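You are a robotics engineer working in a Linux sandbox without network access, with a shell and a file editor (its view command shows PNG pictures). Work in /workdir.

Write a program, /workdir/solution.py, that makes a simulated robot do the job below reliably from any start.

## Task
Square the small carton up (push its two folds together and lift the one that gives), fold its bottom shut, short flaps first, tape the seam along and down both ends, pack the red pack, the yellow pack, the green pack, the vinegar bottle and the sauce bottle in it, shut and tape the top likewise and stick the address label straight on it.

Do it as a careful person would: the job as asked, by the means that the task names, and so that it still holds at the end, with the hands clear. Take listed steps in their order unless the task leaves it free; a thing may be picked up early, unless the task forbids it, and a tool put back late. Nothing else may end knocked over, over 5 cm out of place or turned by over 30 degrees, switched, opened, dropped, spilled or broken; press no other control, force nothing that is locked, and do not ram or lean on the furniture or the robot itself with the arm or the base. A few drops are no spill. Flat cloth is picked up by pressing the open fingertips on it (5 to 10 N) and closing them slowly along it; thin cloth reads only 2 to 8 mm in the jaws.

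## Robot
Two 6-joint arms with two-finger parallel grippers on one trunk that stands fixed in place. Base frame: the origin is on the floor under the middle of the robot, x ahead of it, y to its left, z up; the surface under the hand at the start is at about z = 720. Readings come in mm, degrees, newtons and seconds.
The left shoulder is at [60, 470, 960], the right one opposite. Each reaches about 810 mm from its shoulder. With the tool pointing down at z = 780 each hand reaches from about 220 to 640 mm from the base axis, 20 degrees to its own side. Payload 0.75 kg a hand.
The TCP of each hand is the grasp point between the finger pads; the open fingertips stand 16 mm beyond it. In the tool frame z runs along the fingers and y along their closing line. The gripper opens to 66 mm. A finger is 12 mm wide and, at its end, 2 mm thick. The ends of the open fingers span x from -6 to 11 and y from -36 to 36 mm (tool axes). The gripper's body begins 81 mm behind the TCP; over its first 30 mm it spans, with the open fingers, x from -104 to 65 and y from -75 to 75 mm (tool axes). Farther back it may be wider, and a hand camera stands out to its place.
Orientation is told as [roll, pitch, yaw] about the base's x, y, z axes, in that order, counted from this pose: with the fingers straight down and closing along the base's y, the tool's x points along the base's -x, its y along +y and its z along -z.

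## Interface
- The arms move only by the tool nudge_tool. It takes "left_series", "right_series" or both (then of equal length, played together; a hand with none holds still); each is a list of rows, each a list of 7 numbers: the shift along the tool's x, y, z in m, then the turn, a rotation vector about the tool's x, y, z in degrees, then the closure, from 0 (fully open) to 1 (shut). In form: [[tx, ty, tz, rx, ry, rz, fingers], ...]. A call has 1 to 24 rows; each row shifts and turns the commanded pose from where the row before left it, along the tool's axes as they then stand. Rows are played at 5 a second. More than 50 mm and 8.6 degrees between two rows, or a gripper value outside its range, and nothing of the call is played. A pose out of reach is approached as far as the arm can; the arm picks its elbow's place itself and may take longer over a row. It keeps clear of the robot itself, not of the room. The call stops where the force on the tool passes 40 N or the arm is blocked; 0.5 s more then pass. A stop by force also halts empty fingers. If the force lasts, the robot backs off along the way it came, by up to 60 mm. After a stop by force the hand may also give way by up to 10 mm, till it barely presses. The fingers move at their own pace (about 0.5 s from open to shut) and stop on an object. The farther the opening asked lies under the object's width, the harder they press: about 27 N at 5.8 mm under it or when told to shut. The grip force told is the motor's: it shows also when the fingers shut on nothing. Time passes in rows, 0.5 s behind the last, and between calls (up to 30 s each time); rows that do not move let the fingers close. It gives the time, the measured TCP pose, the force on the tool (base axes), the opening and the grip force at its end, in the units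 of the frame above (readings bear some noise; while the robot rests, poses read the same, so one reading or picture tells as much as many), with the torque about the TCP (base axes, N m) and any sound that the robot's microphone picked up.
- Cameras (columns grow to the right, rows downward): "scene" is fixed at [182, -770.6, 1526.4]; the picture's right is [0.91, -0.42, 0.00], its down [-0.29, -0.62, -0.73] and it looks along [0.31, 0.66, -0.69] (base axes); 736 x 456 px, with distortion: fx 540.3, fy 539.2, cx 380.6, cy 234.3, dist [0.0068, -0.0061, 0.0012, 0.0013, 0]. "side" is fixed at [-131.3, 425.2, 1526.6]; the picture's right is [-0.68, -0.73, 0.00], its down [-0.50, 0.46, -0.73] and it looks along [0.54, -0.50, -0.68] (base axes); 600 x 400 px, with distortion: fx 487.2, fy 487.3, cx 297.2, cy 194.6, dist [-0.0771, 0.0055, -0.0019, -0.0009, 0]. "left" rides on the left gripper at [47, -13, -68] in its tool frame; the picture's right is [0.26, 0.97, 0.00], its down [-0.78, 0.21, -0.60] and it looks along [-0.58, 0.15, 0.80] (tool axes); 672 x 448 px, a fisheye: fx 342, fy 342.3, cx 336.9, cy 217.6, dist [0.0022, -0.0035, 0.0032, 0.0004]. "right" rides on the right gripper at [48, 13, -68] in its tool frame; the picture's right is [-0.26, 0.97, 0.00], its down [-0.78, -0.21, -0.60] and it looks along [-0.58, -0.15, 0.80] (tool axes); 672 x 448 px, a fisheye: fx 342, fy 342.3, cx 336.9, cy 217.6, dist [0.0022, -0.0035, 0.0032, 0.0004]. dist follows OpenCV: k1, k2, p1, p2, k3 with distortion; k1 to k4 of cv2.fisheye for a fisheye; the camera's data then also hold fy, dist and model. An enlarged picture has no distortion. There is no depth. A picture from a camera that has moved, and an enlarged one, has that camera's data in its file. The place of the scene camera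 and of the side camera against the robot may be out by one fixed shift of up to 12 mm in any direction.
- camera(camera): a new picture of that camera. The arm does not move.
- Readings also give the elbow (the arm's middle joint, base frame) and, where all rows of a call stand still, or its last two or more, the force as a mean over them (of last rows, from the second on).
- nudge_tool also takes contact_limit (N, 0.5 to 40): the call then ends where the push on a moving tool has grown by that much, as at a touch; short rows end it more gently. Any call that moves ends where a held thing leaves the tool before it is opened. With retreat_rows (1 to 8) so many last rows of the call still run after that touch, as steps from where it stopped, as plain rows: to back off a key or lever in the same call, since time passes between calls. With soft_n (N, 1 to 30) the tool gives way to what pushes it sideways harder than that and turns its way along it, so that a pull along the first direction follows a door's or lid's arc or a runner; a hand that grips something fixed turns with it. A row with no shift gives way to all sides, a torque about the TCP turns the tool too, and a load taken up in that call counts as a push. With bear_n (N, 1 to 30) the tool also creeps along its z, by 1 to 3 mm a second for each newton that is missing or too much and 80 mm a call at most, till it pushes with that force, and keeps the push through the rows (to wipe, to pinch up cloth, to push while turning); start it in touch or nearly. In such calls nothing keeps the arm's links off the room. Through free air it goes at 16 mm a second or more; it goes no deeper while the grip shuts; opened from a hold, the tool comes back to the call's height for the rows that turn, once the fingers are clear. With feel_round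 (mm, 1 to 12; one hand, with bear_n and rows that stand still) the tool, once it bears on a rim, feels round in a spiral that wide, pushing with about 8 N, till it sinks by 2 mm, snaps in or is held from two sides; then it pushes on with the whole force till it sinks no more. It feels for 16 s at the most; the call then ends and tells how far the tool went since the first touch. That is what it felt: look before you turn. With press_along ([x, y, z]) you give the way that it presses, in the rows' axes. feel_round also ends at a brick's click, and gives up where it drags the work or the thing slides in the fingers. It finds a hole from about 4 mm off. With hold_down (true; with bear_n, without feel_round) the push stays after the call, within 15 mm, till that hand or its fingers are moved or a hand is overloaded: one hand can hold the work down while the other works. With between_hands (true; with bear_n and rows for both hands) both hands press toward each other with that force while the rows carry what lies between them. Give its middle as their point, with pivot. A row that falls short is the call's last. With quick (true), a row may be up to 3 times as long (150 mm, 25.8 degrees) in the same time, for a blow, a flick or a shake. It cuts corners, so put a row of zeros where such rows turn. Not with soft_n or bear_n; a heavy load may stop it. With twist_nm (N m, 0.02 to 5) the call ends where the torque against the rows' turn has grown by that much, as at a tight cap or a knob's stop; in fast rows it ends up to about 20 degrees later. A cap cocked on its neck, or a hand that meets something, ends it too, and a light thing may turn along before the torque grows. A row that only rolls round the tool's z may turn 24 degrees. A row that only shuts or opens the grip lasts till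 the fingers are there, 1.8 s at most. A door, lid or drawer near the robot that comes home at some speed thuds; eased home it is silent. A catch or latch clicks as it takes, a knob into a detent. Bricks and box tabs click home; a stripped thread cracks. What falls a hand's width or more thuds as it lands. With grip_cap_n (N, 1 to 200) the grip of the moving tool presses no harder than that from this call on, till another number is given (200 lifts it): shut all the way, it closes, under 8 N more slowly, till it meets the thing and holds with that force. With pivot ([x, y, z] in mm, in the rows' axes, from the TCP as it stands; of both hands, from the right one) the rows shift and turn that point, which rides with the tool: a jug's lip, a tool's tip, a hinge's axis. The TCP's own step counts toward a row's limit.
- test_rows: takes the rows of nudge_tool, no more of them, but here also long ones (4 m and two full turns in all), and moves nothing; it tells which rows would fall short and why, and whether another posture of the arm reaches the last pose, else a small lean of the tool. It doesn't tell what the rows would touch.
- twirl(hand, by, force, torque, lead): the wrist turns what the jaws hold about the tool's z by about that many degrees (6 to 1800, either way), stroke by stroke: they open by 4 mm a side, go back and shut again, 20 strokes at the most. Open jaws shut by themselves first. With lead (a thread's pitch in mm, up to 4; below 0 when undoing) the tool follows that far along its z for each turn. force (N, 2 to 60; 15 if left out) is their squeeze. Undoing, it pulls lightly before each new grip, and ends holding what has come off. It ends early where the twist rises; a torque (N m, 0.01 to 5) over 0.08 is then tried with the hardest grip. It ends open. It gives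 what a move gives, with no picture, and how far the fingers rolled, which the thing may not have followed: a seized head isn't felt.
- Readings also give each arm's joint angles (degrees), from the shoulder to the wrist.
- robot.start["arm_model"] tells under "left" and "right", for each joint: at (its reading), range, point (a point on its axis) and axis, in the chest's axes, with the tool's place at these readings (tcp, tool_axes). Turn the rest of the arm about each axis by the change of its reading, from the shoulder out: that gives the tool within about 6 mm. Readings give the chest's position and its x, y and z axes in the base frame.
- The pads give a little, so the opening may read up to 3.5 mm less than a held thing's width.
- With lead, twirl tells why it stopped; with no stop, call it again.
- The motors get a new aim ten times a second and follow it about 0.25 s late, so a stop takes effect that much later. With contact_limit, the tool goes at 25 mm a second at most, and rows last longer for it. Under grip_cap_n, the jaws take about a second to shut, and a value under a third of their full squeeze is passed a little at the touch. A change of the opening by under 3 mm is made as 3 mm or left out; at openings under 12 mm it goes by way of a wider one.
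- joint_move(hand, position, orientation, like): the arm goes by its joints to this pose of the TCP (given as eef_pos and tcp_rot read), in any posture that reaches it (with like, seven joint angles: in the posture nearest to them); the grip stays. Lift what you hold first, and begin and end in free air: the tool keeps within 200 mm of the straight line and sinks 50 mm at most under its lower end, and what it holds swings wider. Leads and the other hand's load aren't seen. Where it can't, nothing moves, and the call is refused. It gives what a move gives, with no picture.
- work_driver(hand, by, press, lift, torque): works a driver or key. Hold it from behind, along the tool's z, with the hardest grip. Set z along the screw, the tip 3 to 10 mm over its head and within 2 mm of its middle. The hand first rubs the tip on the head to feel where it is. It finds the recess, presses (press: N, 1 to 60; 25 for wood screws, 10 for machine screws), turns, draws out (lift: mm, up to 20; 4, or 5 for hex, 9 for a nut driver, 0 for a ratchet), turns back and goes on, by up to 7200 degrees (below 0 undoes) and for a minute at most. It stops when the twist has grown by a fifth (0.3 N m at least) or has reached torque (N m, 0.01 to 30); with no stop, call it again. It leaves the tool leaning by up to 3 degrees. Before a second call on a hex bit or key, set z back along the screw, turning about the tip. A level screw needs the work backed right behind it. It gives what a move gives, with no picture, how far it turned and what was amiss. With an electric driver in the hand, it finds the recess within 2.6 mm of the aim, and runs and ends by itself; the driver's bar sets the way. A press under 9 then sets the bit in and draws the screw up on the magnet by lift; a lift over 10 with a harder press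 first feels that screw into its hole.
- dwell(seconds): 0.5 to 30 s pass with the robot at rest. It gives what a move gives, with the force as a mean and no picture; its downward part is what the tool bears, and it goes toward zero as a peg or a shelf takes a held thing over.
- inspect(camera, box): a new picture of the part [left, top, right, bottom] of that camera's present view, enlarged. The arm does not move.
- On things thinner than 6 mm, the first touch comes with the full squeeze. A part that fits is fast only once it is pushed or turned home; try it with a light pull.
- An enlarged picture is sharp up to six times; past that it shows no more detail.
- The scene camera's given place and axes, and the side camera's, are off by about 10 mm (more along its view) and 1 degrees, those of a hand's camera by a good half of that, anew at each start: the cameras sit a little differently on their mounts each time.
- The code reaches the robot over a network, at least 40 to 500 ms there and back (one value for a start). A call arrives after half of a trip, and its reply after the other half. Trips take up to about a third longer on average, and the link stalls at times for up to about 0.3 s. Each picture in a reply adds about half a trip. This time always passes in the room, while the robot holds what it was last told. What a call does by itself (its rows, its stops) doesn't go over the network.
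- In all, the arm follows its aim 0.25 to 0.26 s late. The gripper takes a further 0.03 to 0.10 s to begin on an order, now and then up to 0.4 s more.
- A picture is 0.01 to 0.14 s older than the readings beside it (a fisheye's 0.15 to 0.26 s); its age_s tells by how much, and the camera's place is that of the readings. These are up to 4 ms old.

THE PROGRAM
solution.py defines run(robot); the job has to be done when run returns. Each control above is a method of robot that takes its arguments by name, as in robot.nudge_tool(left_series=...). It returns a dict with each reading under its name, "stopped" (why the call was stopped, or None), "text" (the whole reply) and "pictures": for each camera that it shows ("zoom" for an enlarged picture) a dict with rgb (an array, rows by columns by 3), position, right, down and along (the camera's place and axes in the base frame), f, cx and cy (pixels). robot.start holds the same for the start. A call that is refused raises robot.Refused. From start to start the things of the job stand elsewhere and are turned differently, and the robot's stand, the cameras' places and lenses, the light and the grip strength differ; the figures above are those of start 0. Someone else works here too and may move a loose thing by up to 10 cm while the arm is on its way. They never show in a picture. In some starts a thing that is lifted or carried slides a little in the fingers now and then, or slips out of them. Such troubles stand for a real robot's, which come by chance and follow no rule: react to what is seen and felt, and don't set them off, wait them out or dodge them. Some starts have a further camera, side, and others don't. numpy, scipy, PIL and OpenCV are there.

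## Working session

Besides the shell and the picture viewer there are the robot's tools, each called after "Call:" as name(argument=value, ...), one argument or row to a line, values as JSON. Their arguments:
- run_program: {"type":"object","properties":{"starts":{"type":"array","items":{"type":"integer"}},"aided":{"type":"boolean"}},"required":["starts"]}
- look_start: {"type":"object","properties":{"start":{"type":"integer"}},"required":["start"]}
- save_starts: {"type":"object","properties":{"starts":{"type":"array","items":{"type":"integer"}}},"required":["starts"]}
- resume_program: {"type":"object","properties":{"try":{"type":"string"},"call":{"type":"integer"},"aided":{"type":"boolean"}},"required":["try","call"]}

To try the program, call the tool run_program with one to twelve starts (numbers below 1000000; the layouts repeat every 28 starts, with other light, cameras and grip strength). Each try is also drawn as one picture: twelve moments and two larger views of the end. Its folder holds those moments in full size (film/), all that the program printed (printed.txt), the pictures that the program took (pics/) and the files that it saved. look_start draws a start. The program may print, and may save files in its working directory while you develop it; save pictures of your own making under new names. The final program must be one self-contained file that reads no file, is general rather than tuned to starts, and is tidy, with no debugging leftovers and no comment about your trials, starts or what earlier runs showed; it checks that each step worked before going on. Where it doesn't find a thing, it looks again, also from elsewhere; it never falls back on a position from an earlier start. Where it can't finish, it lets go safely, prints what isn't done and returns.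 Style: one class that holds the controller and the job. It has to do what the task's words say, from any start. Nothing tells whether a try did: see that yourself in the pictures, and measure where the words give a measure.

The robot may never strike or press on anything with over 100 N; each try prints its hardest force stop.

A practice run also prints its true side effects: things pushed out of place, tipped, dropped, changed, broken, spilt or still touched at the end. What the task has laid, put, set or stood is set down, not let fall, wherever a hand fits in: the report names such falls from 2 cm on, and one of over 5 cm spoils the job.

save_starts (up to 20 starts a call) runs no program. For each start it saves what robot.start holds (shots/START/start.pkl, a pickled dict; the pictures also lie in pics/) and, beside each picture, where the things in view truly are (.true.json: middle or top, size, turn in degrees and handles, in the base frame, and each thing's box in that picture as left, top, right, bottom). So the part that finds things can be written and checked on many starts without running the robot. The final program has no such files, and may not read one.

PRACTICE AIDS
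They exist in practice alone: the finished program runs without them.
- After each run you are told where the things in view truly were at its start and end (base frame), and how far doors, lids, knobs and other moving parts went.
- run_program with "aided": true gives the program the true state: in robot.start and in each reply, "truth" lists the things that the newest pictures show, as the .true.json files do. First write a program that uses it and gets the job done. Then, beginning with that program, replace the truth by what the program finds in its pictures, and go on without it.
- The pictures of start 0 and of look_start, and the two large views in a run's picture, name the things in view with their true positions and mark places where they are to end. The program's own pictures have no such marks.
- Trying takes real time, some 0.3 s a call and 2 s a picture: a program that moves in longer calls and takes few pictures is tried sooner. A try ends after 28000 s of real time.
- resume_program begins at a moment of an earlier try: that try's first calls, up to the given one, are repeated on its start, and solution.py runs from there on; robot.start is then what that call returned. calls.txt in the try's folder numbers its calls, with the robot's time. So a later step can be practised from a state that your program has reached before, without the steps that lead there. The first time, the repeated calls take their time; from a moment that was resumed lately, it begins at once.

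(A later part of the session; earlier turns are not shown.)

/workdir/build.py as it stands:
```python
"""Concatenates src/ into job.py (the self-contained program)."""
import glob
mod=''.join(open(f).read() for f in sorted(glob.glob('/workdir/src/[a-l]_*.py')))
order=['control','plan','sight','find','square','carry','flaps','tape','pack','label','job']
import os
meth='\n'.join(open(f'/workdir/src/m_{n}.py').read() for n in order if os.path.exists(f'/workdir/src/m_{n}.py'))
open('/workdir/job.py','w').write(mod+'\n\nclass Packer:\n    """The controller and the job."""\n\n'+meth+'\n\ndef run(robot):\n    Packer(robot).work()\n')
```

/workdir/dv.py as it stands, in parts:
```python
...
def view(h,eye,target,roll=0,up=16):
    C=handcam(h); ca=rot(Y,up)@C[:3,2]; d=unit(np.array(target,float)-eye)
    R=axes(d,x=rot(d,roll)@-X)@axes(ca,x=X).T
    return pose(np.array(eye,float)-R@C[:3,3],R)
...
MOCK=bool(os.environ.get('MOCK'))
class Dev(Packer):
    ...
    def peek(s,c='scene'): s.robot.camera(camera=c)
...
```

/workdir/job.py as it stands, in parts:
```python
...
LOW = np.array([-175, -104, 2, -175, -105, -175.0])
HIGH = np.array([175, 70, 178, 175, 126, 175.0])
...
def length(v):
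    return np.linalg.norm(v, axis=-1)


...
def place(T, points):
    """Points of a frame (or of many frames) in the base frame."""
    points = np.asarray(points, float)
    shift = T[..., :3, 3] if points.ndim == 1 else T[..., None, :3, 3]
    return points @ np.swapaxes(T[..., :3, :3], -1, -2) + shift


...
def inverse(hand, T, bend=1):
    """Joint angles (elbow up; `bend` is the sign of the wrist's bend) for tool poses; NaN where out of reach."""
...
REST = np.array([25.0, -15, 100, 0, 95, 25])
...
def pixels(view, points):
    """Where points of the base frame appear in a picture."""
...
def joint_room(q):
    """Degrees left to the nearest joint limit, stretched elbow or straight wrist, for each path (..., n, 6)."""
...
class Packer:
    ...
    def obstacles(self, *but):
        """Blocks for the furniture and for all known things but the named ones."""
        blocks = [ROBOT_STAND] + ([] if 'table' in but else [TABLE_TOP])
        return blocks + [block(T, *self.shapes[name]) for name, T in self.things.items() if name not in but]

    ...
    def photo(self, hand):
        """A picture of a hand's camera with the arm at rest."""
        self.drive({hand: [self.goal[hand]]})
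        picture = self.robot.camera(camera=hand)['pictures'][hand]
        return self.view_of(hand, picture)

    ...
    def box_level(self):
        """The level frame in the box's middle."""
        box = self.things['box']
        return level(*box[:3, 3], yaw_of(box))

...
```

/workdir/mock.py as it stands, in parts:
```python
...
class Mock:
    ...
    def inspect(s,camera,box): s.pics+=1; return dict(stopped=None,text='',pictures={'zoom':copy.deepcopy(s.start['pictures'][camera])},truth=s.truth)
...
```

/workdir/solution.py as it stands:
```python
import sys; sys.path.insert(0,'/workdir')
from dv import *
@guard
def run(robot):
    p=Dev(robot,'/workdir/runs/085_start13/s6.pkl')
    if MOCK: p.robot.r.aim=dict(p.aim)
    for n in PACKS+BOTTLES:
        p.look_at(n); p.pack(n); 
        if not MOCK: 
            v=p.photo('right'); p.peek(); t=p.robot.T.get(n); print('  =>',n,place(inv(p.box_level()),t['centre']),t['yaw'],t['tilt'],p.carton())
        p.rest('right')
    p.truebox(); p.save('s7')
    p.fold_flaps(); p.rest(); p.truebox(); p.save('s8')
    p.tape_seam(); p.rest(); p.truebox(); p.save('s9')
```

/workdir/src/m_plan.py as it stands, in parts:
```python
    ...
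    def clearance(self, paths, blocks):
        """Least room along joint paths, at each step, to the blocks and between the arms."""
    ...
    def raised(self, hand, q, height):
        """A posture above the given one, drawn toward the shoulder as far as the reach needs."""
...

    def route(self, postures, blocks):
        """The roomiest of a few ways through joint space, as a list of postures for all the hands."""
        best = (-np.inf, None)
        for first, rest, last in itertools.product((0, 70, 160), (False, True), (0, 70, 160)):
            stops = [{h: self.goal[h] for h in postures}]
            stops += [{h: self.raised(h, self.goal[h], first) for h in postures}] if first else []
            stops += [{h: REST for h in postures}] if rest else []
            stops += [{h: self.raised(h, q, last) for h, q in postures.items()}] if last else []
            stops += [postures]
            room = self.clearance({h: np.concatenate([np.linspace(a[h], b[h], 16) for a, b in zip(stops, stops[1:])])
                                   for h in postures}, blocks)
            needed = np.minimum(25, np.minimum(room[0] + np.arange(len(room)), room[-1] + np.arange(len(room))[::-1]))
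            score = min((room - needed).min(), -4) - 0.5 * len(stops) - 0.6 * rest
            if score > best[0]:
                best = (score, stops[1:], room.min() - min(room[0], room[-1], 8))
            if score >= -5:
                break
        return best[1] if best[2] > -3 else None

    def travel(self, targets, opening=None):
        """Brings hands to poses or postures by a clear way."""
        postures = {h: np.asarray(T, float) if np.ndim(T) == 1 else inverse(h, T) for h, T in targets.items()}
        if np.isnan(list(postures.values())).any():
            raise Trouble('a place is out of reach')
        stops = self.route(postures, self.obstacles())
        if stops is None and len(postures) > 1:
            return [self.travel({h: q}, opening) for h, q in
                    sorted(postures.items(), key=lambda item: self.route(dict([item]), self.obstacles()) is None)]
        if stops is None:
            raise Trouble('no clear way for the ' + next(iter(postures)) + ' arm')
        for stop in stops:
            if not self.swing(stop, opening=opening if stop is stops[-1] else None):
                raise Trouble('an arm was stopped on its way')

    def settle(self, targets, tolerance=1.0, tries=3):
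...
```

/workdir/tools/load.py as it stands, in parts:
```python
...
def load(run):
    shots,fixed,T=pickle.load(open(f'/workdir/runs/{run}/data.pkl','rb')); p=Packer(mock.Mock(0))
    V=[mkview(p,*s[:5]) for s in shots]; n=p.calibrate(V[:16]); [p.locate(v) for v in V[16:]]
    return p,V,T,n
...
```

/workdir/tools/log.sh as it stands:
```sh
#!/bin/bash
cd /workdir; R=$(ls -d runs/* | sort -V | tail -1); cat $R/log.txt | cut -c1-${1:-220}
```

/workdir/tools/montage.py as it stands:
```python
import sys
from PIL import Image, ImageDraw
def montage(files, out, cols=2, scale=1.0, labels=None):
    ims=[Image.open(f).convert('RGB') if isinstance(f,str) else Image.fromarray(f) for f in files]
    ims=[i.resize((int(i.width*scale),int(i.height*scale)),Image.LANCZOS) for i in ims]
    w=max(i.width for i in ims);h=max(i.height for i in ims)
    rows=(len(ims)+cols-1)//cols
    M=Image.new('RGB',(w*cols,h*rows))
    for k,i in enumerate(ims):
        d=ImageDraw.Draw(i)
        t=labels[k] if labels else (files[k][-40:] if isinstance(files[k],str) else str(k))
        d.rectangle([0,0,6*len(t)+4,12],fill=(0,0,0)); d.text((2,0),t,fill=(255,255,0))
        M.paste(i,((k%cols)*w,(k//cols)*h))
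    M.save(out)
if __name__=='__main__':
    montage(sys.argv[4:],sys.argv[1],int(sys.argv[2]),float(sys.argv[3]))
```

```bash
cd /workdir; python3 - <<'EOF'
s=open('src/m_plan.py').read()
a=s.index("    def route(self"); b=s.index("    def travel(self")
s=s[:a]+'''    def route(self, postures, blocks):
        """A roomy way through joint space, as a list of postures for all the hands; None if there is none.

        A few plain ways are tried first; then the best of them is bent at random, as long as that helps.
        """
        hands, chance = list(postures), np.random.default_rng(0)

        def judge(stops):
            path = np.concatenate([np.linspace(a, b, 16) for a, b in zip(stops, stops[1:])])
            room = self.clearance({h: path[:, k] for k, h in enumerate(hands)}, blocks)
            gone = np.r_[0, np.cumsum(np.abs(np.diff(path, axis=0)).max(axis=(1, 2)))]
            lack = np.minimum(22, np.minimum(room[0] + gone, room[-1] + gone[-1] - gone)) - room
            return max(lack.max(), 4) + np.maximum(lack - 4, 0).mean(), room.min() - min(room[0], room[-1], 9), stops

        start, end, best = [self.goal[h] for h in hands], [postures[h] for h in hands], (np.inf,)
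        for rest, first, last in sorted(itertools.product((0, 1), (0, 70, 160), (0, 70, 160)), key=np.count_nonzero):
            stops = [start, [self.raised(h, q, first) for h, q in zip(hands, start)], [REST] * len(hands),
                     [self.raised(h, q, last) for h, q in zip(hands, end)], end]
            best = min(best, judge(np.array(stops)[np.flatnonzero([1, first, rest, last, 1])]), key=lambda way: way[0])
            if best[0] < 4.5:
                break
        for spread in np.linspace(12, 3, 250):
            if best[0] < 9:
                break
            stops = best[2].copy()
            if len(stops) < 5:
                k = chance.integers(1, len(stops))
                stops = np.insert(stops, k, (stops[k - 1] + stops[k]) / 2, axis=0)
            k = chance.integers(1, len(stops) - 1)
            stops[k] = np.clip(chance.normal(stops[k], spread), LOW + [10, 10, 22, 10, 10, 10], HIGH - 10)
            best = min(best, judge(stops), key=lambda way: way[0])
        return [dict(zip(hands, stop)) for stop in best[2][1:]] if best[1] > -3 else None

'''+s[b:]
open('src/m_plan.py','w').write(s)
EOF
python3 build.py; time python3 mock.py 13 | grep -E "relay|Trouble|start" | cut -c1-220
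```

```text
red pack relay [290.  60.] 60 [[0.97, 0.0, -0.26], [0.0, -1.0, -0.0], [-0.26, 0.0, -0.97]]
yellow pack relay [290.  60.] 60 [[0.97, 0.0, -0.26], [0.0, -1.0, -0.0], [-0.26, 0.0, -0.97]]
green pack relay [290.  60.] 60 [[0.97, 0.0, -0.26], [0.0, -1.0, -0.0], [-0.26, 0.0, -0.97]]
vinegar bottle relay [310. 120.] 60 [[1.0, 0.0, -0.0], [0.0, -1.0, -0.0], [-0.0, 0.0, -1.0]]
sauce bottle relay [310. 120.] 60 [[1.0, 0.0, -0.0], [0.0, -1.0, -0.0], [-0.0, 0.0, -1.0]]
start 13 calls 497 pics 25 t 620
real	0m5.577s
user	0m5.532s
sys	0m0.160s
```

Call:
resume_program(
  try="085_start13",
  call=319,
  aided=true,
)

```text
start 13: the program ran to its end; ended at 1115 s after 464 calls; force stops 0; side effects: none; picture: runs/089_start13/film.png
truly, at the start (base frame, mm): small carton middle [396.0, 50.0, 722.0], turned -91.0 degrees; red pack middle [400.0, 326.0, 782.0], turned 91.0 degrees; small carton inside top [334.0, 52.0, 798.0], turned -91.0 degrees; yellow pack middle [325.0, 320.0, 782.0], turned 94.0 degrees; green pack middle [250.0, 314.0, 782.0], turned 97.0 degrees; vinegar bottle middle [363.0, 418.0, 772.0], turned 94.0 degrees; sauce bottle middle [273.0, 411.0, 772.0], turned 94.0 degrees; address label middle [442.0, -327.0, 795.0], turned -86.0 degrees; small carton front bottom flap middle [289.0, 53.0, 722.0], turned to 0.0 degrees (shut 90.0, open 0.0); small carton left bottom flap middle [294.0, 88.0, 728.0], turned to 0.0 degrees (shut 90.0, open 0.0); small carton back bottom flap middle [286.0, -97.0, 731.0], turned to 0.0 degrees (shut 90.0, open 0.0); small carton left wall middle [396.0, 85.0, 728.0], turned to 2.0 degrees (shut 90.0, open 0.0); small carton back wall middle [392.0, -100.0, 731.0], turned to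 178.0 degrees (shut 90.0, open 0.0); small carton right bottom flap middle [289.0, -132.0, 724.0], turned to -0.0 degrees (shut 90.0, open 0.0); sampler tray middle [322.0, 360.0, 727.0], turned 94.0 degrees; small carton right wall middle [391.0, -135.0, 724.0], turned to 2.0 degrees (shut 90.0, open 0.0)
truly, at the end (base frame, mm): small carton middle [409.0, -52.0, 790.0], turned -39.0 degrees; red pack middle [318.0, -87.0, 783.0], turned 48.0 degrees; yellow pack middle [360.0, -121.0, 780.0], turned 51.0 degrees; green pack middle [399.0, -157.0, 783.0], turned -125.0 degrees; vinegar bottle middle [383.0, -59.0, 771.0], turned -41.0 degrees; sauce bottle middle [409.0, -83.0, 769.0], turned -157.0 degrees; address label middle [442.0, -327.0, 795.0], turned -86.0 degrees; small carton back top flap middle [340.0, -145.0, 858.0], turned to 90.2 degrees (shut 90.0, open 0.0); small carton right top flap middle [420.0, -160.0, 854.0], turned to 90.0 degrees (shut 90.0, open 0.0); small carton back wall middle [317.0, -175.0, 790.0], turned to 91.6 degrees (shut 90.0, open 0.0); small carton front top flap middle [385.0, -82.0, 858.0], turned to 90.3 degrees (shut 90.0, open 0.0); sampler tray middle [322.0, 360.0, 727.0], turned 94.0 degrees; small carton left top flap middle [306.0, -67.0, 854.0], turned to 90.0 degrees (shut 90.0, open 0.0); small carton right wall middle [450.0, -184.0, 790.0], turned to 88.4 degrees (shut 90.0, open 0.0); label feeder middle [468.0, -325.0, 757.0], turned -86.0 degrees; red tape gun middle [502.0, -478.0, 749.0], turned 10.0 degrees
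truly, parts that move: small carton front bottom flap turns from 90 (shut) to 0 (open) degrees: 0 at the start, 0 to 90.1 on the way, 90 at the end; small carton left bottom flap turns from 90 (shut) to 0 (open) degrees: 0 at the start, 0 to 89.8 on the way, 89.7 at the end; small carton back bottom flap turns from 90 (shut) to 0 (open) degrees: 0 at the start, 0 to 90.1 on the way, 90 at the end; small carton left wall turns from 90 (shut) to 0 (open) degrees: 2 at the start, 2 to 88.4 on the way, 88.4 at the end; small carton back wall turns from 90 (shut) to 0 (open) degrees: 178 at the start, 91.6 to 178 on the way, 91.6 at the end; small carton right bottom flap turns from 90 (shut) to 0 (open) degrees: -0 at the start, -0 to 89.8 on the way, 89.7 at the end; small carton right wall turns from 90 (shut) to 0 (open) degrees: 2 at the start, 2 to 88.4 on the way, 88.4 at the end; small carton back top flap turns from 90 (shut) to 0 (open) degrees: 0.9 at the start, 0.8 to 90.3 on the way, 90.2 at the end
```

```bash
cd /workdir; tools/log.sh 200 | sed 's/ bbf:90//;s/ fbf:90//;s/ lbf:90//;s/ rbf:90//;s/ [lr]w:88//g' | cut -c1-170 | grep -v -E "relay|off by \[-0.  0"
```

```text
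('gripped', 'red pack', 3.0) t492 l e[-1.2 -0.3 -1.6] F[1 1 1] | btf:1 ftf:1 c[408, -53, 790] -38 90
down t506 l e[1.9 0.2 1.6] F[-1  0  5] | btf:1 ftf:1 c[408, -53, 790] -38 90
   red pack is off by [ 0.9 -7.6  0. ] -1 tilt 0
('gripped', 'red pack', 3.0) t530 r e[ 0.7  0.6 -0. ] F[1 2 0] | btf:1 ftf:1 c[408, -53, 790] -38 90
down t556 r e[-0.3 -0.1  3.8] F[1 0 5] | btf:1 ftf:1 c[408, -53, 790] -38 90
  => red pack [-48.1  -3.2  -7. ] 48.0 0 btf:1 ftf:1 c[408, -53, 790] -38 90
('gripped', 'yellow pack', 3.0) t574 l e[-0.1 -0.1 -0.9] F[0 0 8] | btf:1 ftf:1 c[408, -53, 790] -38 90
down t588 l e[-1.8  1.  -1.6] F[1 0 1] | btf:1 ftf:1 c[408, -53, 790] -38 90
   yellow pack is off by [ 3.7 -2.5  0. ] -1 tilt 0
('gripped', 'yellow pack', 3.0) t612 r e[-1.4 -0.   0.3] F[-1  3  0] | btf:1 ftf:1 c[408, -53, 790] -38 90
down t635 r e[0.4 0.3 0.4] F[ 0 -1  3] | btf:1 ftf:1 c[408, -53, 790] -38 90
  => yellow pack [  4.6  -3.9 -10. ] 51.0 0 btf:1 ftf:1 c[408, -53, 790] -38 90
   green pack is off by [ 0. -0.  0.] 0 tilt 0
('gripped', 'green pack', 3.0) t655 l e[0.5 0.4 0.7] F[1 0 1] | btf:1 ftf:1 c[408, -53, 790] -38 90
down t673 l e[ 0.8 -1.7  1.5] F[ 0 -1  1] | btf:1 ftf:1 c[408, -53, 790] -38 90
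   green pack is off by [-5.1 -5.2  0. ] -1 tilt 0
('gripped', 'green pack', 3.0) t698 r e[-0.3 -0.7 -3.1] F[-1  1 -1] | btf:1 ftf:1 c[408, -53, 790] -38 90
down t717 r e[-0.   0.9 -0.2] F[0 0 2] | btf:1 ftf:1 c[408, -53, 790] -38 90
  => green pack [55.3 -8.7 -7. ] -121.0 0 btf:1 ftf:1 c[408, -53, 790] -38 90
   vinegar bottle is off by [0. 0. 0.] 0 tilt 0
('gripped', 'vinegar bottle', 20.5) t736 l e[0.5 0.6 0.2] F[-1 -3  1] | btf:1 ftf:1 c[408, -53, 790] -38 90
down t749 l e[0.1 0.  1. ] F[1 0 1] | btf:1 ftf:1 c[408, -53, 790] -38 90
   vinegar bottle is off by [ 7.6 -7.2  0. ] -90 tilt 0
('gripped', 'vinegar bottle', 20.8) t772 r e[ 0.5 -1.3 -1. ] F[-1  0  4] | btf:1 ftf:1 c[408, -53, 790] -38 90
down t790 r e[-0.9  2.2  3.6] F[0 1 3] | ftf:1 c[408, -53, 790] -38 90
  => vinegar bottle [-16.8  54.3 -19. ] -40.0 7 btf:1 ftf:1 c[408, -53, 790] -38 90
   sauce bottle is off by [0. 0. 0.] 0 tilt 0
('gripped', 'sauce bottle', 19.8) t811 l e[ 0.3 -0.5 -0.4] F[1 0 5] | btf:1 ftf:1 c[408, -53, 790] -38 90
down t831 l e[-0.2  1.7  0.7] F[ 0 -1  1] | btf:1 ftf:1 c[408, -53, 790] -38 90
   sauce bottle is off by [-1.8 -6.8  0. ] -30 tilt 0
('gripped', 'sauce bottle', 20.8) t855 r e[-0.6 -0.1 -1.6] F[-3  8  0] | ftf:1 c[408, -53, 790] -38 90
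down t870 r e[0.3 0.9 1.8] F[-1  1  3] | ftf:1 c[408, -53, 790] -38 90
  => sauce bottle [ 18.5  51.4 -21. ] -157.0 0 btf:1 ftf:1 c[408, -53, 790] -38 90
SAVED s7 call 614 t 879
short t904 l e[ 1.3  3.8 -0.5] F[3 0 5] r e[ 0.6 -1.6 -2.7] F[ 0 -1  5] | btf:1 ftf:1 ltf:94 rtf:98 c[409, -53, 790] -38 90
('roll', 72) t922 l e[-1.2 -2.5 -4.1] F[-3  1 15] r e[ 2.   2.  -1.9] F[-1 -4 10] | btf:24 ftf:20 ltf:95 rtf:96 c[409, -53, 790] -38 90
('roll', 82) t924 l e[-2.  -3.7 -4.6] F[ 1  2 12] r e[ 1.8  2.2 -2.6] F[ 0 -3 13] | btf:34 ftf:31 ltf:95 rtf:96 c[409, -53, 790] -38 90
('roll', 89) t925 l e[-2.2 -3.5 -5.6] F[ 0  3 11] r e[ 1.9  2.7 -3.6] F[-1 -7 12] | btf:41 ftf:38 ltf:96 rtf:97 c[409, -53, 790] -38 90
('roll', 95) t926 l e[-2.4 -2.5 -6.1] F[ 2  2 10] r e[ 1.5  2.  -3.7] F[-1 -8 12] | btf:45 ftf:42 ltf:96 rtf:97 c[409, -53, 790] -38 90
out t933 l e[-0.7 -0.1 -2. ] F[ 0  0 -3] r e[ 1.5  2.7 -3.5] F[-1 -5 12] | btf:45 ftf:18 ltf:86 rtf:96 c[409, -52, 790] -38 90
('long', 23, 18, 1) t943 l e[2.  3.9 3.4] F[-5  3  1] | btf:45 ftf:18 ltf:86 rtf:96 c[409, -52, 790] -39 90
('long', 29, 22, 2) t945 l e[4.  7.  0.7] F[-5  5  3] | btf:45 ftf:22 ltf:86 rtf:96 c[409, -52, 790] -39 90
('long', 33, 27, 3) t946 l e[3.3 6.5 0.2] F[-1  5  4] | btf:45 ftf:26 ltf:86 rtf:96 c[409, -52, 790] -39 90
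('long', 38, 33, 4) t947 l e[ 2.6  7.2 -3.8] F[-1  4  4] | btf:45 ftf:32 ltf:87 rtf:96 c[409, -52, 790] -39 90
('long', 44, 43, 4) t948 l e[ 1.6  6.2 -5. ] F[1 3 8] | btf:45 ftf:42 ltf:88 rtf:96 c[409, -52, 790] -39 90
('long', 53, 54, 4) t950 l e[ 0.7  6.7 -6.2] F[1 2 9] | btf:45 ftf:53 ltf:88 rtf:96 c[409, -52, 790] -39 90
('long', 62, 66, 3) t951 l e[ 0.4  6.3 -7.3] F[0 1 8] | btf:45 ftf:65 ltf:89 rtf:96 c[409, -52, 790] -39 90
('long', 71, 76, 2) t952 l e[ 0.5  6.3 -6.1] F[1 1 8] | btf:45 ftf:74 ltf:89 rtf:96 c[409, -52, 790] -39 90
('long', 80, 85, 0) t953 l e[ 0.3  6.4 -5.5] F[2 0 8] | btf:45 ftf:84 ltf:89 rtf:96 c[409, -52, 790] -39 90
flat t955 l e[ 0.1  3.1 -1.9] F[ 2  0 16] r e[ 1.4  3.  -3.4] F[ 0 -3 13] | btf:46 ftf:90 ltf:90 rtf:96 c[409, -52, 790] -39 90
out t961 l e[-0.2  3.  -1.8] F[ 4  0 16] r e[ 1.6  0.6 -0.8] F[ 1  1 -3] | btf:25 ftf:90 ltf:90 rtf:90 c[409, -52, 790] -39 90
('long', 23, 23, 0) t968 r e[0.7 0.8 1.7] F[ 0 -5  0] | btf:26 ftf:90 ltf:90 rtf:90 c[409, -52, 790] -39 90
('long', 32, 32, -1) t969 r e[0.2 0.6 0. ] F[-1 -6  3] | btf:36 ftf:90 ltf:90 rtf:90 c[409, -52, 790] -39 90
('long', 41, 41, -1) t970 r e[ 0.3  0.2 -0.2] F[-2 -4  6] | btf:44 ftf:90 ltf:90 rtf:90 c[409, -52, 790] -39 90
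('long', 50, 51, -3) t971 r e[-0.1  0.9 -0.7] F[-1 -3  6] | btf:54 ftf:90 ltf:90 rtf:90 c[409, -52, 790] -39 90
('long', 59, 59, -3) t973 r e[0.  0.3 0.2] F[-1 -4  6] | btf:61 ftf:90 ltf:90 rtf:90 c[409, -52, 790] -39 90
('long', 68, 68, -3) t974 r e[0.  0.6 0.4] F[-1 -4  6] | btf:70 ftf:90 ltf:90 rtf:90 c[409, -52, 790] -39 90
('long', 77, 77, -3) t975 r e[-0.1  0.9  0.4] F[-2 -3  6] | btf:78 ftf:90 ltf:90 rtf:90 c[409, -52, 790] -39 90
('long', 86, 86, -3) t976 r e[-0.4  1.1  0. ] F[1 0 7] | btf:87 ftf:90 ltf:90 rtf:90 c[409, -52, 790] -39 90
flat t978 l e[-0.2  3.  -1.9] F[ 3 -1 15] r e[0.1 1.4 0.3] F[ 1  9 10] | btf:90 ftf:90 ltf:90 rtf:90 c[409, -52, 790] -39 90
75 t979 l e[-1.5  2.8 -7.1] F[-1  1  0] r e[ 0.3 -1.9 -3.8] F[ 0 -2  0] | btf:80 ftf:80 ltf:89 rtf:89 c[409, -52, 790] -39 90
60 t981 l e[ 1.2  1.6 -3.2] F[ 3  0 -2] r e[ 0.8 -0.8 -0.6] F[2 4 0] | btf:65 ftf:64 ltf:89 rtf:89 c[409, -52, 790] -39 90
42 t982 l e[ 1.2 -0.  -1.5] F[ 6 -3 -2] r e[-0.4 -0.4 -1.3] F[ 2  5 -1] | btf:52 ftf:52 ltf:88 rtf:88 c[409, -52, 790] -39 90
box at [ 361.8 -110.3  790. ] -39 off by [-1.1  1.4  0. ] -1 | btf:47 ftf:52 ltf:88 rtf:88 c[409, -52, 790] -39 90
SAVED s8 call 690 t 989
taken t1004 roller [ 458.8 -129.5   40.1] F [ 1 -1 -7] w 21.8 gun [0.2 3.2 0.7] 3 | rtf:88 c[409, -52, 790] -39 90
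[150  14  82   0   0] [0. 0. 0.] t1030 roller [148.5  -3.1  13.3] F [ 1  0 -3] w 21.8 gun [4.6 3.  1.7] 89 | rtf:90 c[409, -52, 790] -39 90
[134  14  82   0   0] [0. 0. 0.] t1032 roller [133.7  -3.3  10.3] F [ 2  5 -4] w 21.8 gun [5.1 3.6 1.7] 89 | rtf:90 c[409, -52, 790] -39 90
[124  14  82  -6   0] [-1.  0.  0.] t1033 roller [112.5  -2.8   9.2] F [ 7  4 -4] w 22.1 gun [7.2 3.9 2.2] 90 | rtf:90 c[409, -52, 790] -39 90 heard: rip
[124  14  82  -6   0] [-2.  0.  0.] t1035 roller [111.8  -2.7   9.2] F [ 7  3 -6] w 22.1 gun [7.8 4.  2.2] 90 | rtf:90 c[409, -52, 790] -39 90
[124  56  82  -6   0] [-7.  0.  0.] t1037 roller [106.   -1.7  52.1] F [ 6  1 -8] w 22.4 gun [7.5 4.8 2.7] 93 | rtf:90 c[409, -52, 790] -39 90 heard: rip
[121  74  82  -4  -1] [-7.  0.  0.] t1038 roller [104.    1.3  72.3] F [ 3  1 -5] w 22.4 gun [7.6 5.  4.2] 93 | rtf:90 c[409, -52, 790] -39 90
[99 83 82  0 -4] [-7.  0.  0.] t1039 roller [99.4 -2.8 78.2] F [ 3  3 -4] w 22.4 gun [7.6 4.8 3.4] 93 | rtf:90 c[409, -52, 790] -39 90
[97 83 82  0 -8] [-7.  0. -4.] t1041 roller [100.6  -5.9  77.2] F [ 4  5 -2] w 22.4 gun [6.7 5.  3.1] 92 | rtf:90 c[409, -52, 790] -39 90
[94 83 82  0 -8] [-7.  0. -7.] t1042 roller [102.8  -6.2  74.6] F [4 4 2] w 22.4 gun [6.6 4.8 2.5] 92 | rtf:90 c[409, -52, 790] -39 90 heard: rip
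[68 83 81  0 -8] [-7.  0. -8.] t1043 roller [99.3 -9.9 73.9] F [9 4 1] w 22.8 gun [8.1 4.8 2.8] 92 | rtf:90 c[409, -52, 790] -39 90
[40 83 78  0 -8] [-7.  0. -4.] t1045 roller [35.9 -0.3 80.5] F [1 2 5] w 23.1 gun [8.6 4.6 2.4] 90 | rtf:90 c[409, -52, 790] -39 90 heard: rip
[38 83 78  0 -8] [-7.  0. -1.] t1058 roller [31.3 -2.8 82.1] F [ 1 -4 -2] w 21.8 gun [6.1 4.4 1.1] 90 | rtf:90 c[409, -52, 790] -39 90 heard: rip
[ 5 83 67  0 -8] [-7.  0. -0.] t1060 roller [-4.5  1.  80.9] F [ 2 -3  2] w 21.8 gun [6.5 4.2 1.4] 90 | rtf:90 c[409, -52, 790] -39 90 heard: rip
[-30  83  56   0  -7] [-7.  0. -0.] t1062 roller [-41.9   2.2  79.7] F [ 3 -3  2] w 21.8 gun [6.  4.5 2.1] 90 | rtf:90 c[409, -52, 790] -39 90 heard: rip
[-62  83  47   0  -7] [-7.  0.  1.] t1063 roller [-74.6   2.2  78.8] F [ 2 -3  2] w 21.8 gun [6.7 5.7 2.3] 90 | rtf:90 c[409, -52, 790] -39 90 heard: rip
[-94  83  38   0  -7] [-7.  0.  1.] t1065 roller [-106.9    0.8   77.4] F [ 3 -4  2] w 21.8 gun [6.3 6.1 2.5] 90 | rtf:90 c[409, -52, 790] -39 90 heard: rip
[-122   83   32    0   -7] [-7.  0.  1.] t1066 roller [-145.9   -3.    59.3] F [ 5 -5 -5] w 21.8 gun [6.6 6.2 1.5] 92 | rtf:90 c[409, -52, 790] -39 90
[-126   54   31    2    0] [-7.  0.  1.] t1068 roller [-131.4   -1.    58.2] F [-2 -1 -2] w 21.8 gun [6.4 6.8 0.9] 90 | rtf:90 c[409, -52, 790] -39 90
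[-124   51   30    7    0] [-4.  0.  1.] t1069 roller [-123.8   -3.5   60.9] F [-3 -3 -2] w 22.1 gun [ 7.2  7.1 -1.5] 89 | rtf:90 c[409, -52, 790] -39 90 heard: rip
[-124   48   30    7    0] [-2.  0.  1.] t1070 roller [-122.1   -3.    58.5] F [-10   2  -4] w 22.4 gun [ 6.7  7.  -2.8] 88 | rtf:90 c[409, -52, 790] -39 90 heard: rip
[-124    8   30    7    0] [-0.  0.  1.] t1072 roller [-120.8   -3.6   18.9] F [-7 -1 -1] w 22.4 gun [ 7.3  8.1 -2.4] 88 | rtf:90 c[409, -52, 790] -39 90 heard: rip
[-138    8   30    0    0] [-0.  0.  1.] t1074 roller [-140.1   -2.    12.7] F [ 5 -5 -3] w 22.4 gun [ 7.2  7.7 -2.2] 89 | rtf:90 c[409, -52, 790] -39 90
[-160    8   30    0    0] [-0.  0.  1.] t1075 roller [-162.    -1.7   10.8] F [ 6 -4 -3] w 22.4 gun [ 7.3  8.2 -2.7] 90 | rtf:90 c[409, -52, 790] -39 90
away t1077 roller [-159.2  -79.9   68.2] F [-5  5 -5] w 22.4 gun [ 7.1  6.7 -3.3] 89 | rtf:90 c[409, -52, 790] -39 90
box at [ 361.8 -110.3  790. ] -39 off by [0. 0. 0.] 0 | btf:90 ftf:90 ltf:90 rtf:90 c[409, -52, 790] -39 90
SAVED s9 call 783 t 1114
```

View /workdir/runs/089_start13/film.png

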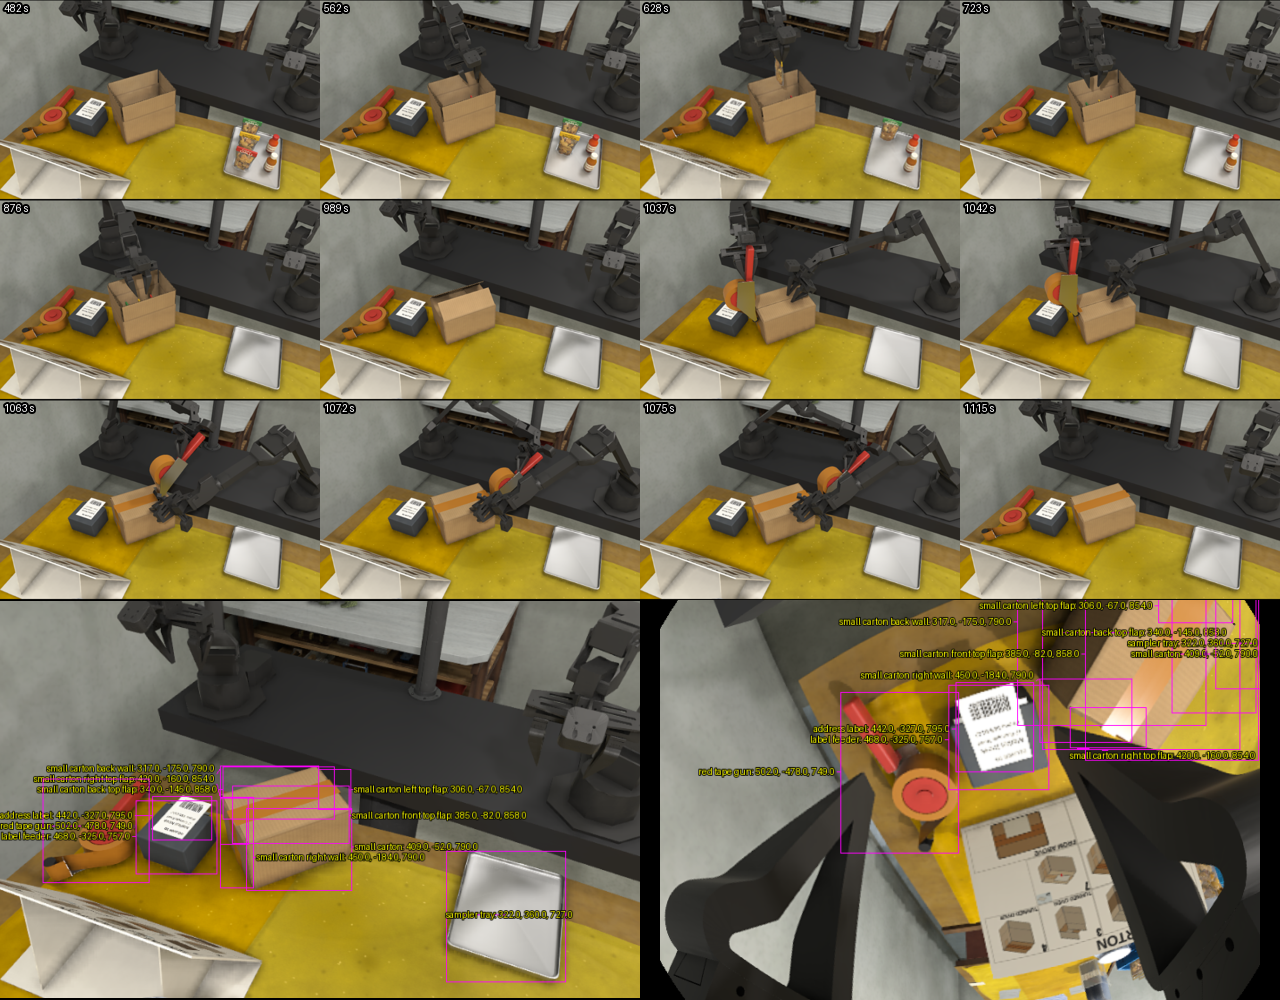

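```bash
cd /workdir; cat > solution.py <<'EOF'
import sys; sys.path.insert(0,'/workdir')
from dv import *
@guard
def run(robot):
    p=Dev(robot,'/workdir/runs/089_start13/s9.pkl')
    if MOCK: p.robot.r.aim=dict(p.aim)
    p.peek(); print({n:t for n,t in p.robot.T.items() if 'label' in n})
    L=p.things['label']; B=p.box_level(); V=[]
    def look(h,eye,at,r):
        for roll in (0,30,-30,60,-60,90,-90,130,-130):
            T=view(h,eye,at,roll); q=inverse(h,T)
            if joint_room(q[None])>6 and p.clearance({h:q[None]},p.obstacles())[0]>10: break
        else: print('no view',h,eye); return
        p.travel({h:T}); v=p.photo(h); V.append(v); u=pixels(v,at); k=r*342/length(eye-at)
        p.robot.inspect(camera=h,box=[int(max(0,u[0]-1.5*k)),int(max(0,u[1]-k)),int(min(672,u[0]+1.5*k)),int(min(448,u[1]+k))])
    e=place(L,(0,-45,0))
    look('right',e+[-20,0,190],place(L,(0,0,0)),75)
    look('right',e+[-60,-140,70],e,45)
    look('right',e+[-150,-60,50],e,45)
    look('right',place(B,(220,-90,130)),place(B,(110,0,10)),90)
    p.rest('right')
    look('left',place(B,(-240,60,130)),place(B,(-110,0,10)),90)
    look('left',place(B,(-60,60,280)),place(B,(0,0,70)),110)
    p.rest(); pickle.dump(V,open('views.pkl','wb'))
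EOF
python3 mock.py 13 | tail -5 | cut -c1-220
```

```text
{'address label': {'name': 'address label', 'centre': [442.0, -327.0, 795.0], 'size': [76.0, 114.0, 0.0], 'yaw': -86.0, 'tilt': 0, 'foot_top_z': [794.0, 796.0], 'box': [283, 294, 374, 346]}, 'label feeder': {'name': 'lab
start 13 calls 16 pics 13 t 32
```

Call:
resume_program(
  try="089_start13",
  call=783,
  aided=true,
)

```text
start 13: the program ran to its end; ended at 1151 s after 29 calls; force stops 0; side effects: none; picture: runs/090_start13/film.png
truly, at the start (base frame, mm): small carton middle [396.0, 50.0, 722.0], turned -91.0 degrees; red pack middle [400.0, 326.0, 782.0], turned 91.0 degrees; small carton inside top [334.0, 52.0, 798.0], turned -91.0 degrees; yellow pack middle [325.0, 320.0, 782.0], turned 94.0 degrees; green pack middle [250.0, 314.0, 782.0], turned 97.0 degrees; vinegar bottle middle [363.0, 418.0, 772.0], turned 94.0 degrees; sauce bottle middle [273.0, 411.0, 772.0], turned 94.0 degrees; address label middle [442.0, -327.0, 795.0], turned -86.0 degrees; small carton front bottom flap middle [289.0, 53.0, 722.0], turned to 0.0 degrees (shut 90.0, open 0.0); small carton left bottom flap middle [294.0, 88.0, 728.0], turned to 0.0 degrees (shut 90.0, open 0.0); small carton back bottom flap middle [286.0, -97.0, 731.0], turned to 0.0 degrees (shut 90.0, open 0.0); small carton left wall middle [396.0, 85.0, 728.0], turned to 2.0 degrees (shut 90.0, open 0.0); small carton back wall middle [392.0, -100.0, 731.0], turned to 178.0 degrees (shut 90.0, open 0.0); small carton right bottom flap middle [289.0, -132.0, 724.0], turned to -0.0 degrees (shut 90.0, open 0.0); sampler tray middle [322.0, 360.0, 727.0], turned 94.0 degrees; small carton right wall middle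 [391.0, -135.0, 724.0], turned to 2.0 degrees (shut 90.0, open 0.0)
truly, at the end (base frame, mm): small carton middle [408.0, -52.0, 790.0], turned -38.0 degrees; red pack middle [317.0, -90.0, 783.0], turned 49.0 degrees; yellow pack middle [361.0, -122.0, 780.0], turned 51.0 degrees; green pack middle [403.0, -154.0, 783.0], turned -121.0 degrees; vinegar bottle middle [380.0, -62.0, 771.0], turned -41.0 degrees; sauce bottle middle [408.0, -83.0, 769.0], turned -156.0 degrees; address label middle [442.0, -327.0, 795.0], turned -86.0 degrees; small carton back top flap middle [340.0, -146.0, 858.0], turned to 90.2 degrees (shut 90.0, open 0.0); small carton right top flap middle [420.0, -160.0, 854.0], turned to 90.0 degrees (shut 90.0, open 0.0); small carton back wall middle [317.0, -176.0, 790.0], turned to 91.7 degrees (shut 90.0, open 0.0); small carton front top flap middle [385.0, -83.0, 858.0], turned to 90.3 degrees (shut 90.0, open 0.0); sampler tray middle [322.0, 360.0, 727.0], turned 94.0 degrees; small carton left top flap middle [305.0, -68.0, 854.0], turned to 90.0 degrees (shut 90.0, open 0.0); label feeder middle [468.0, -325.0, 757.0], turned -86.0 degrees; small carton right wall middle [451.0, -183.0, 790.0], turned to 88.3 degrees (shut 90.0, open 0.0); red tape gun middle [503.0, -478.0, 749.0], turned 10.0 degrees
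truly, parts that move: small carton front bottom flap turns from 90 (shut) to 0 (open) degrees: 0 at the start, 0 to 90.1 on the way, 90 at the end; small carton left bottom flap turns from 90 (shut) to 0 (open) degrees: 0 at the start, 0 to 89.7 on the way, 89.7 at the end; small carton back bottom flap turns from 90 (shut) to 0 (open) degrees: 0 at the start, 0 to 90.1 on the way, 90 at the end; small carton left wall turns from 90 (shut) to 0 (open) degrees: 2 at the start, 2 to 88.4 on the way, 88.3 at the end; small carton back wall turns from 90 (shut) to 0 (open) degrees: 178 at the start, 91.6 to 178 on the way, 91.7 at the end; small carton right bottom flap turns from 90 (shut) to 0 (open) degrees: -0 at the start, -0 to 89.8 on the way, 89.7 at the end; small carton right wall turns from 90 (shut) to 0 (open) degrees: 2 at the start, 2 to 88.4 on the way, 88.3 at the end; small carton back top flap turns from 90 (shut) to 0 (open) degrees: 0.9 at the start, 0.8 to 90.3 on the way, 90.2 at the end
```

```bash
cd /workdir; tools/log.sh 20 | cut -c1-600; python3 tools/montage.py view/m.png 3 0.65 $(ls runs/090_start13/pics/*zoom.png)
```

```text
{'address label': {'
```

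View /workdir/view/m.png

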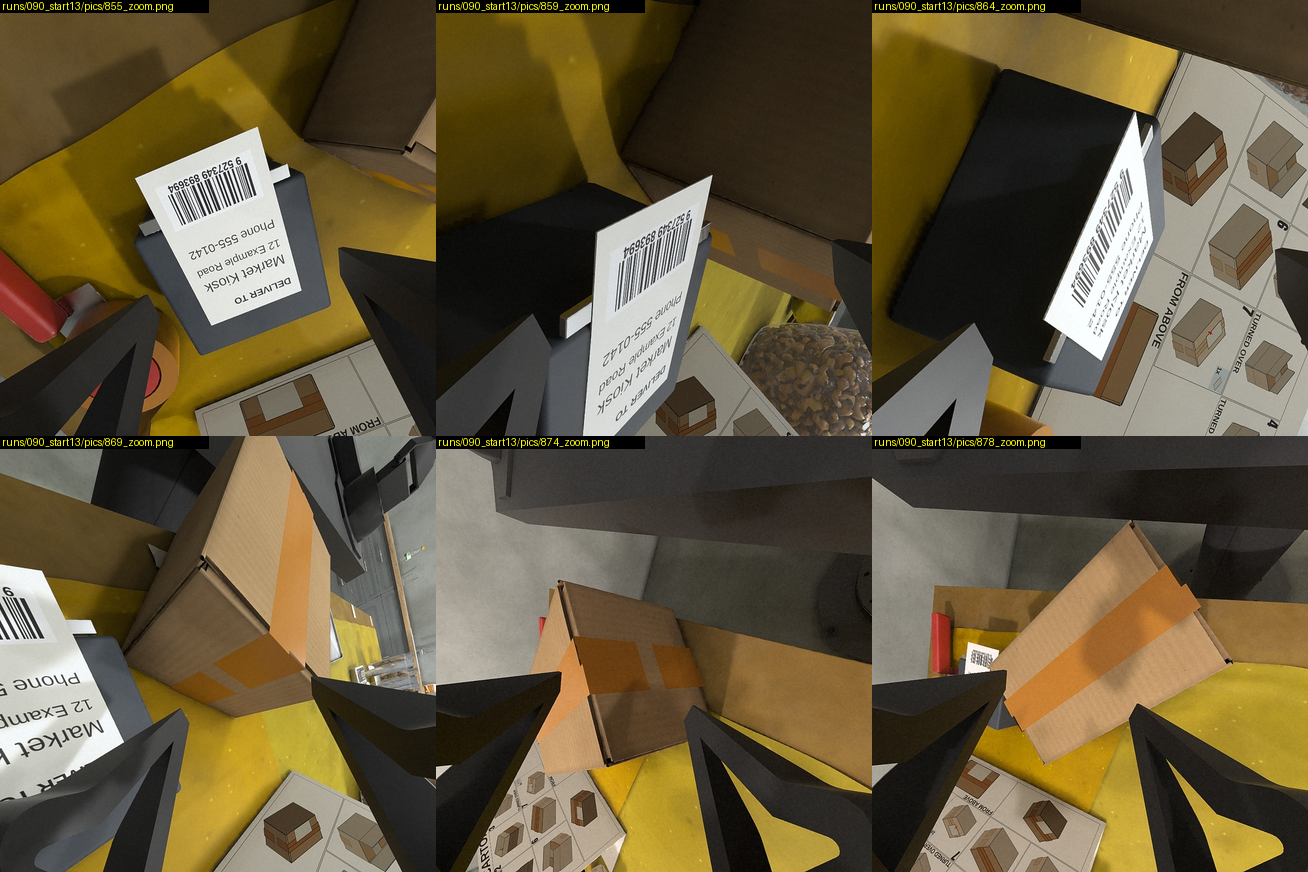

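```bash
cd /workdir; cat runs/090_start13/log.txt | cut -c1-600; cat tools/log.sh
```

```text
{'address label': {'name': 'address label', 'centre': [442.0, -327.0, 795.0], 'size': [76.0, 114.0, 0.0], 'yaw': -86.0, 'tilt': 0, 'foot_top_z': [794.0, 796.0]}, 'label feeder': {'name': 'label feeder', 'centre': [468.0, -325.0, 757.0], 'size': [120.0, 118.0, 75.0], 'yaw': -86.0, 'tilt': 0, 'foot_top_z': [720.0, 795.0]}}
#!/bin/bash
cd /workdir; R=$(ls -d runs/* | sort -V | tail -1); cat $R/log.txt | cut -c1-${1:-220}
```

```bash
cd /workdir; python3 - <<'EOF'
import sys,pickle; sys.path.insert(0,'.')
from dv import *
V=pickle.load(open('runs/090_start13/views.pkl','rb'))
import json
a=cv2.imread('runs/090_start13/pics/864_zoom.png'); print(a.shape)
b=cv2.imread('start0/pics/000_scene.png'); 
s=pickle.load(open('shots/0/start.pkl','rb'))['pictures']['scene']['rgb'][...,::-1]
c=cv2.resize(s[230:400,470:700],None,fx=3.4,fy=3.4,interpolation=cv2.INTER_CUBIC)
d=cv2.imread('runs/090_start13/pics/878_zoom.png')[460:,60:400]; d=cv2.resize(d,None,fx=2.6,fy=2.6,interpolation=cv2.INTER_CUBIC)
H=max(c.shape[0],d.shape[0]); cv2.imwrite('view/m.png',np.hstack([np.pad(i,((0,H-i.shape[0]),(0,0),(0,0))) for i in (c,d[:,:650])]))
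EOF
```

```text
(672, 672, 3)
```

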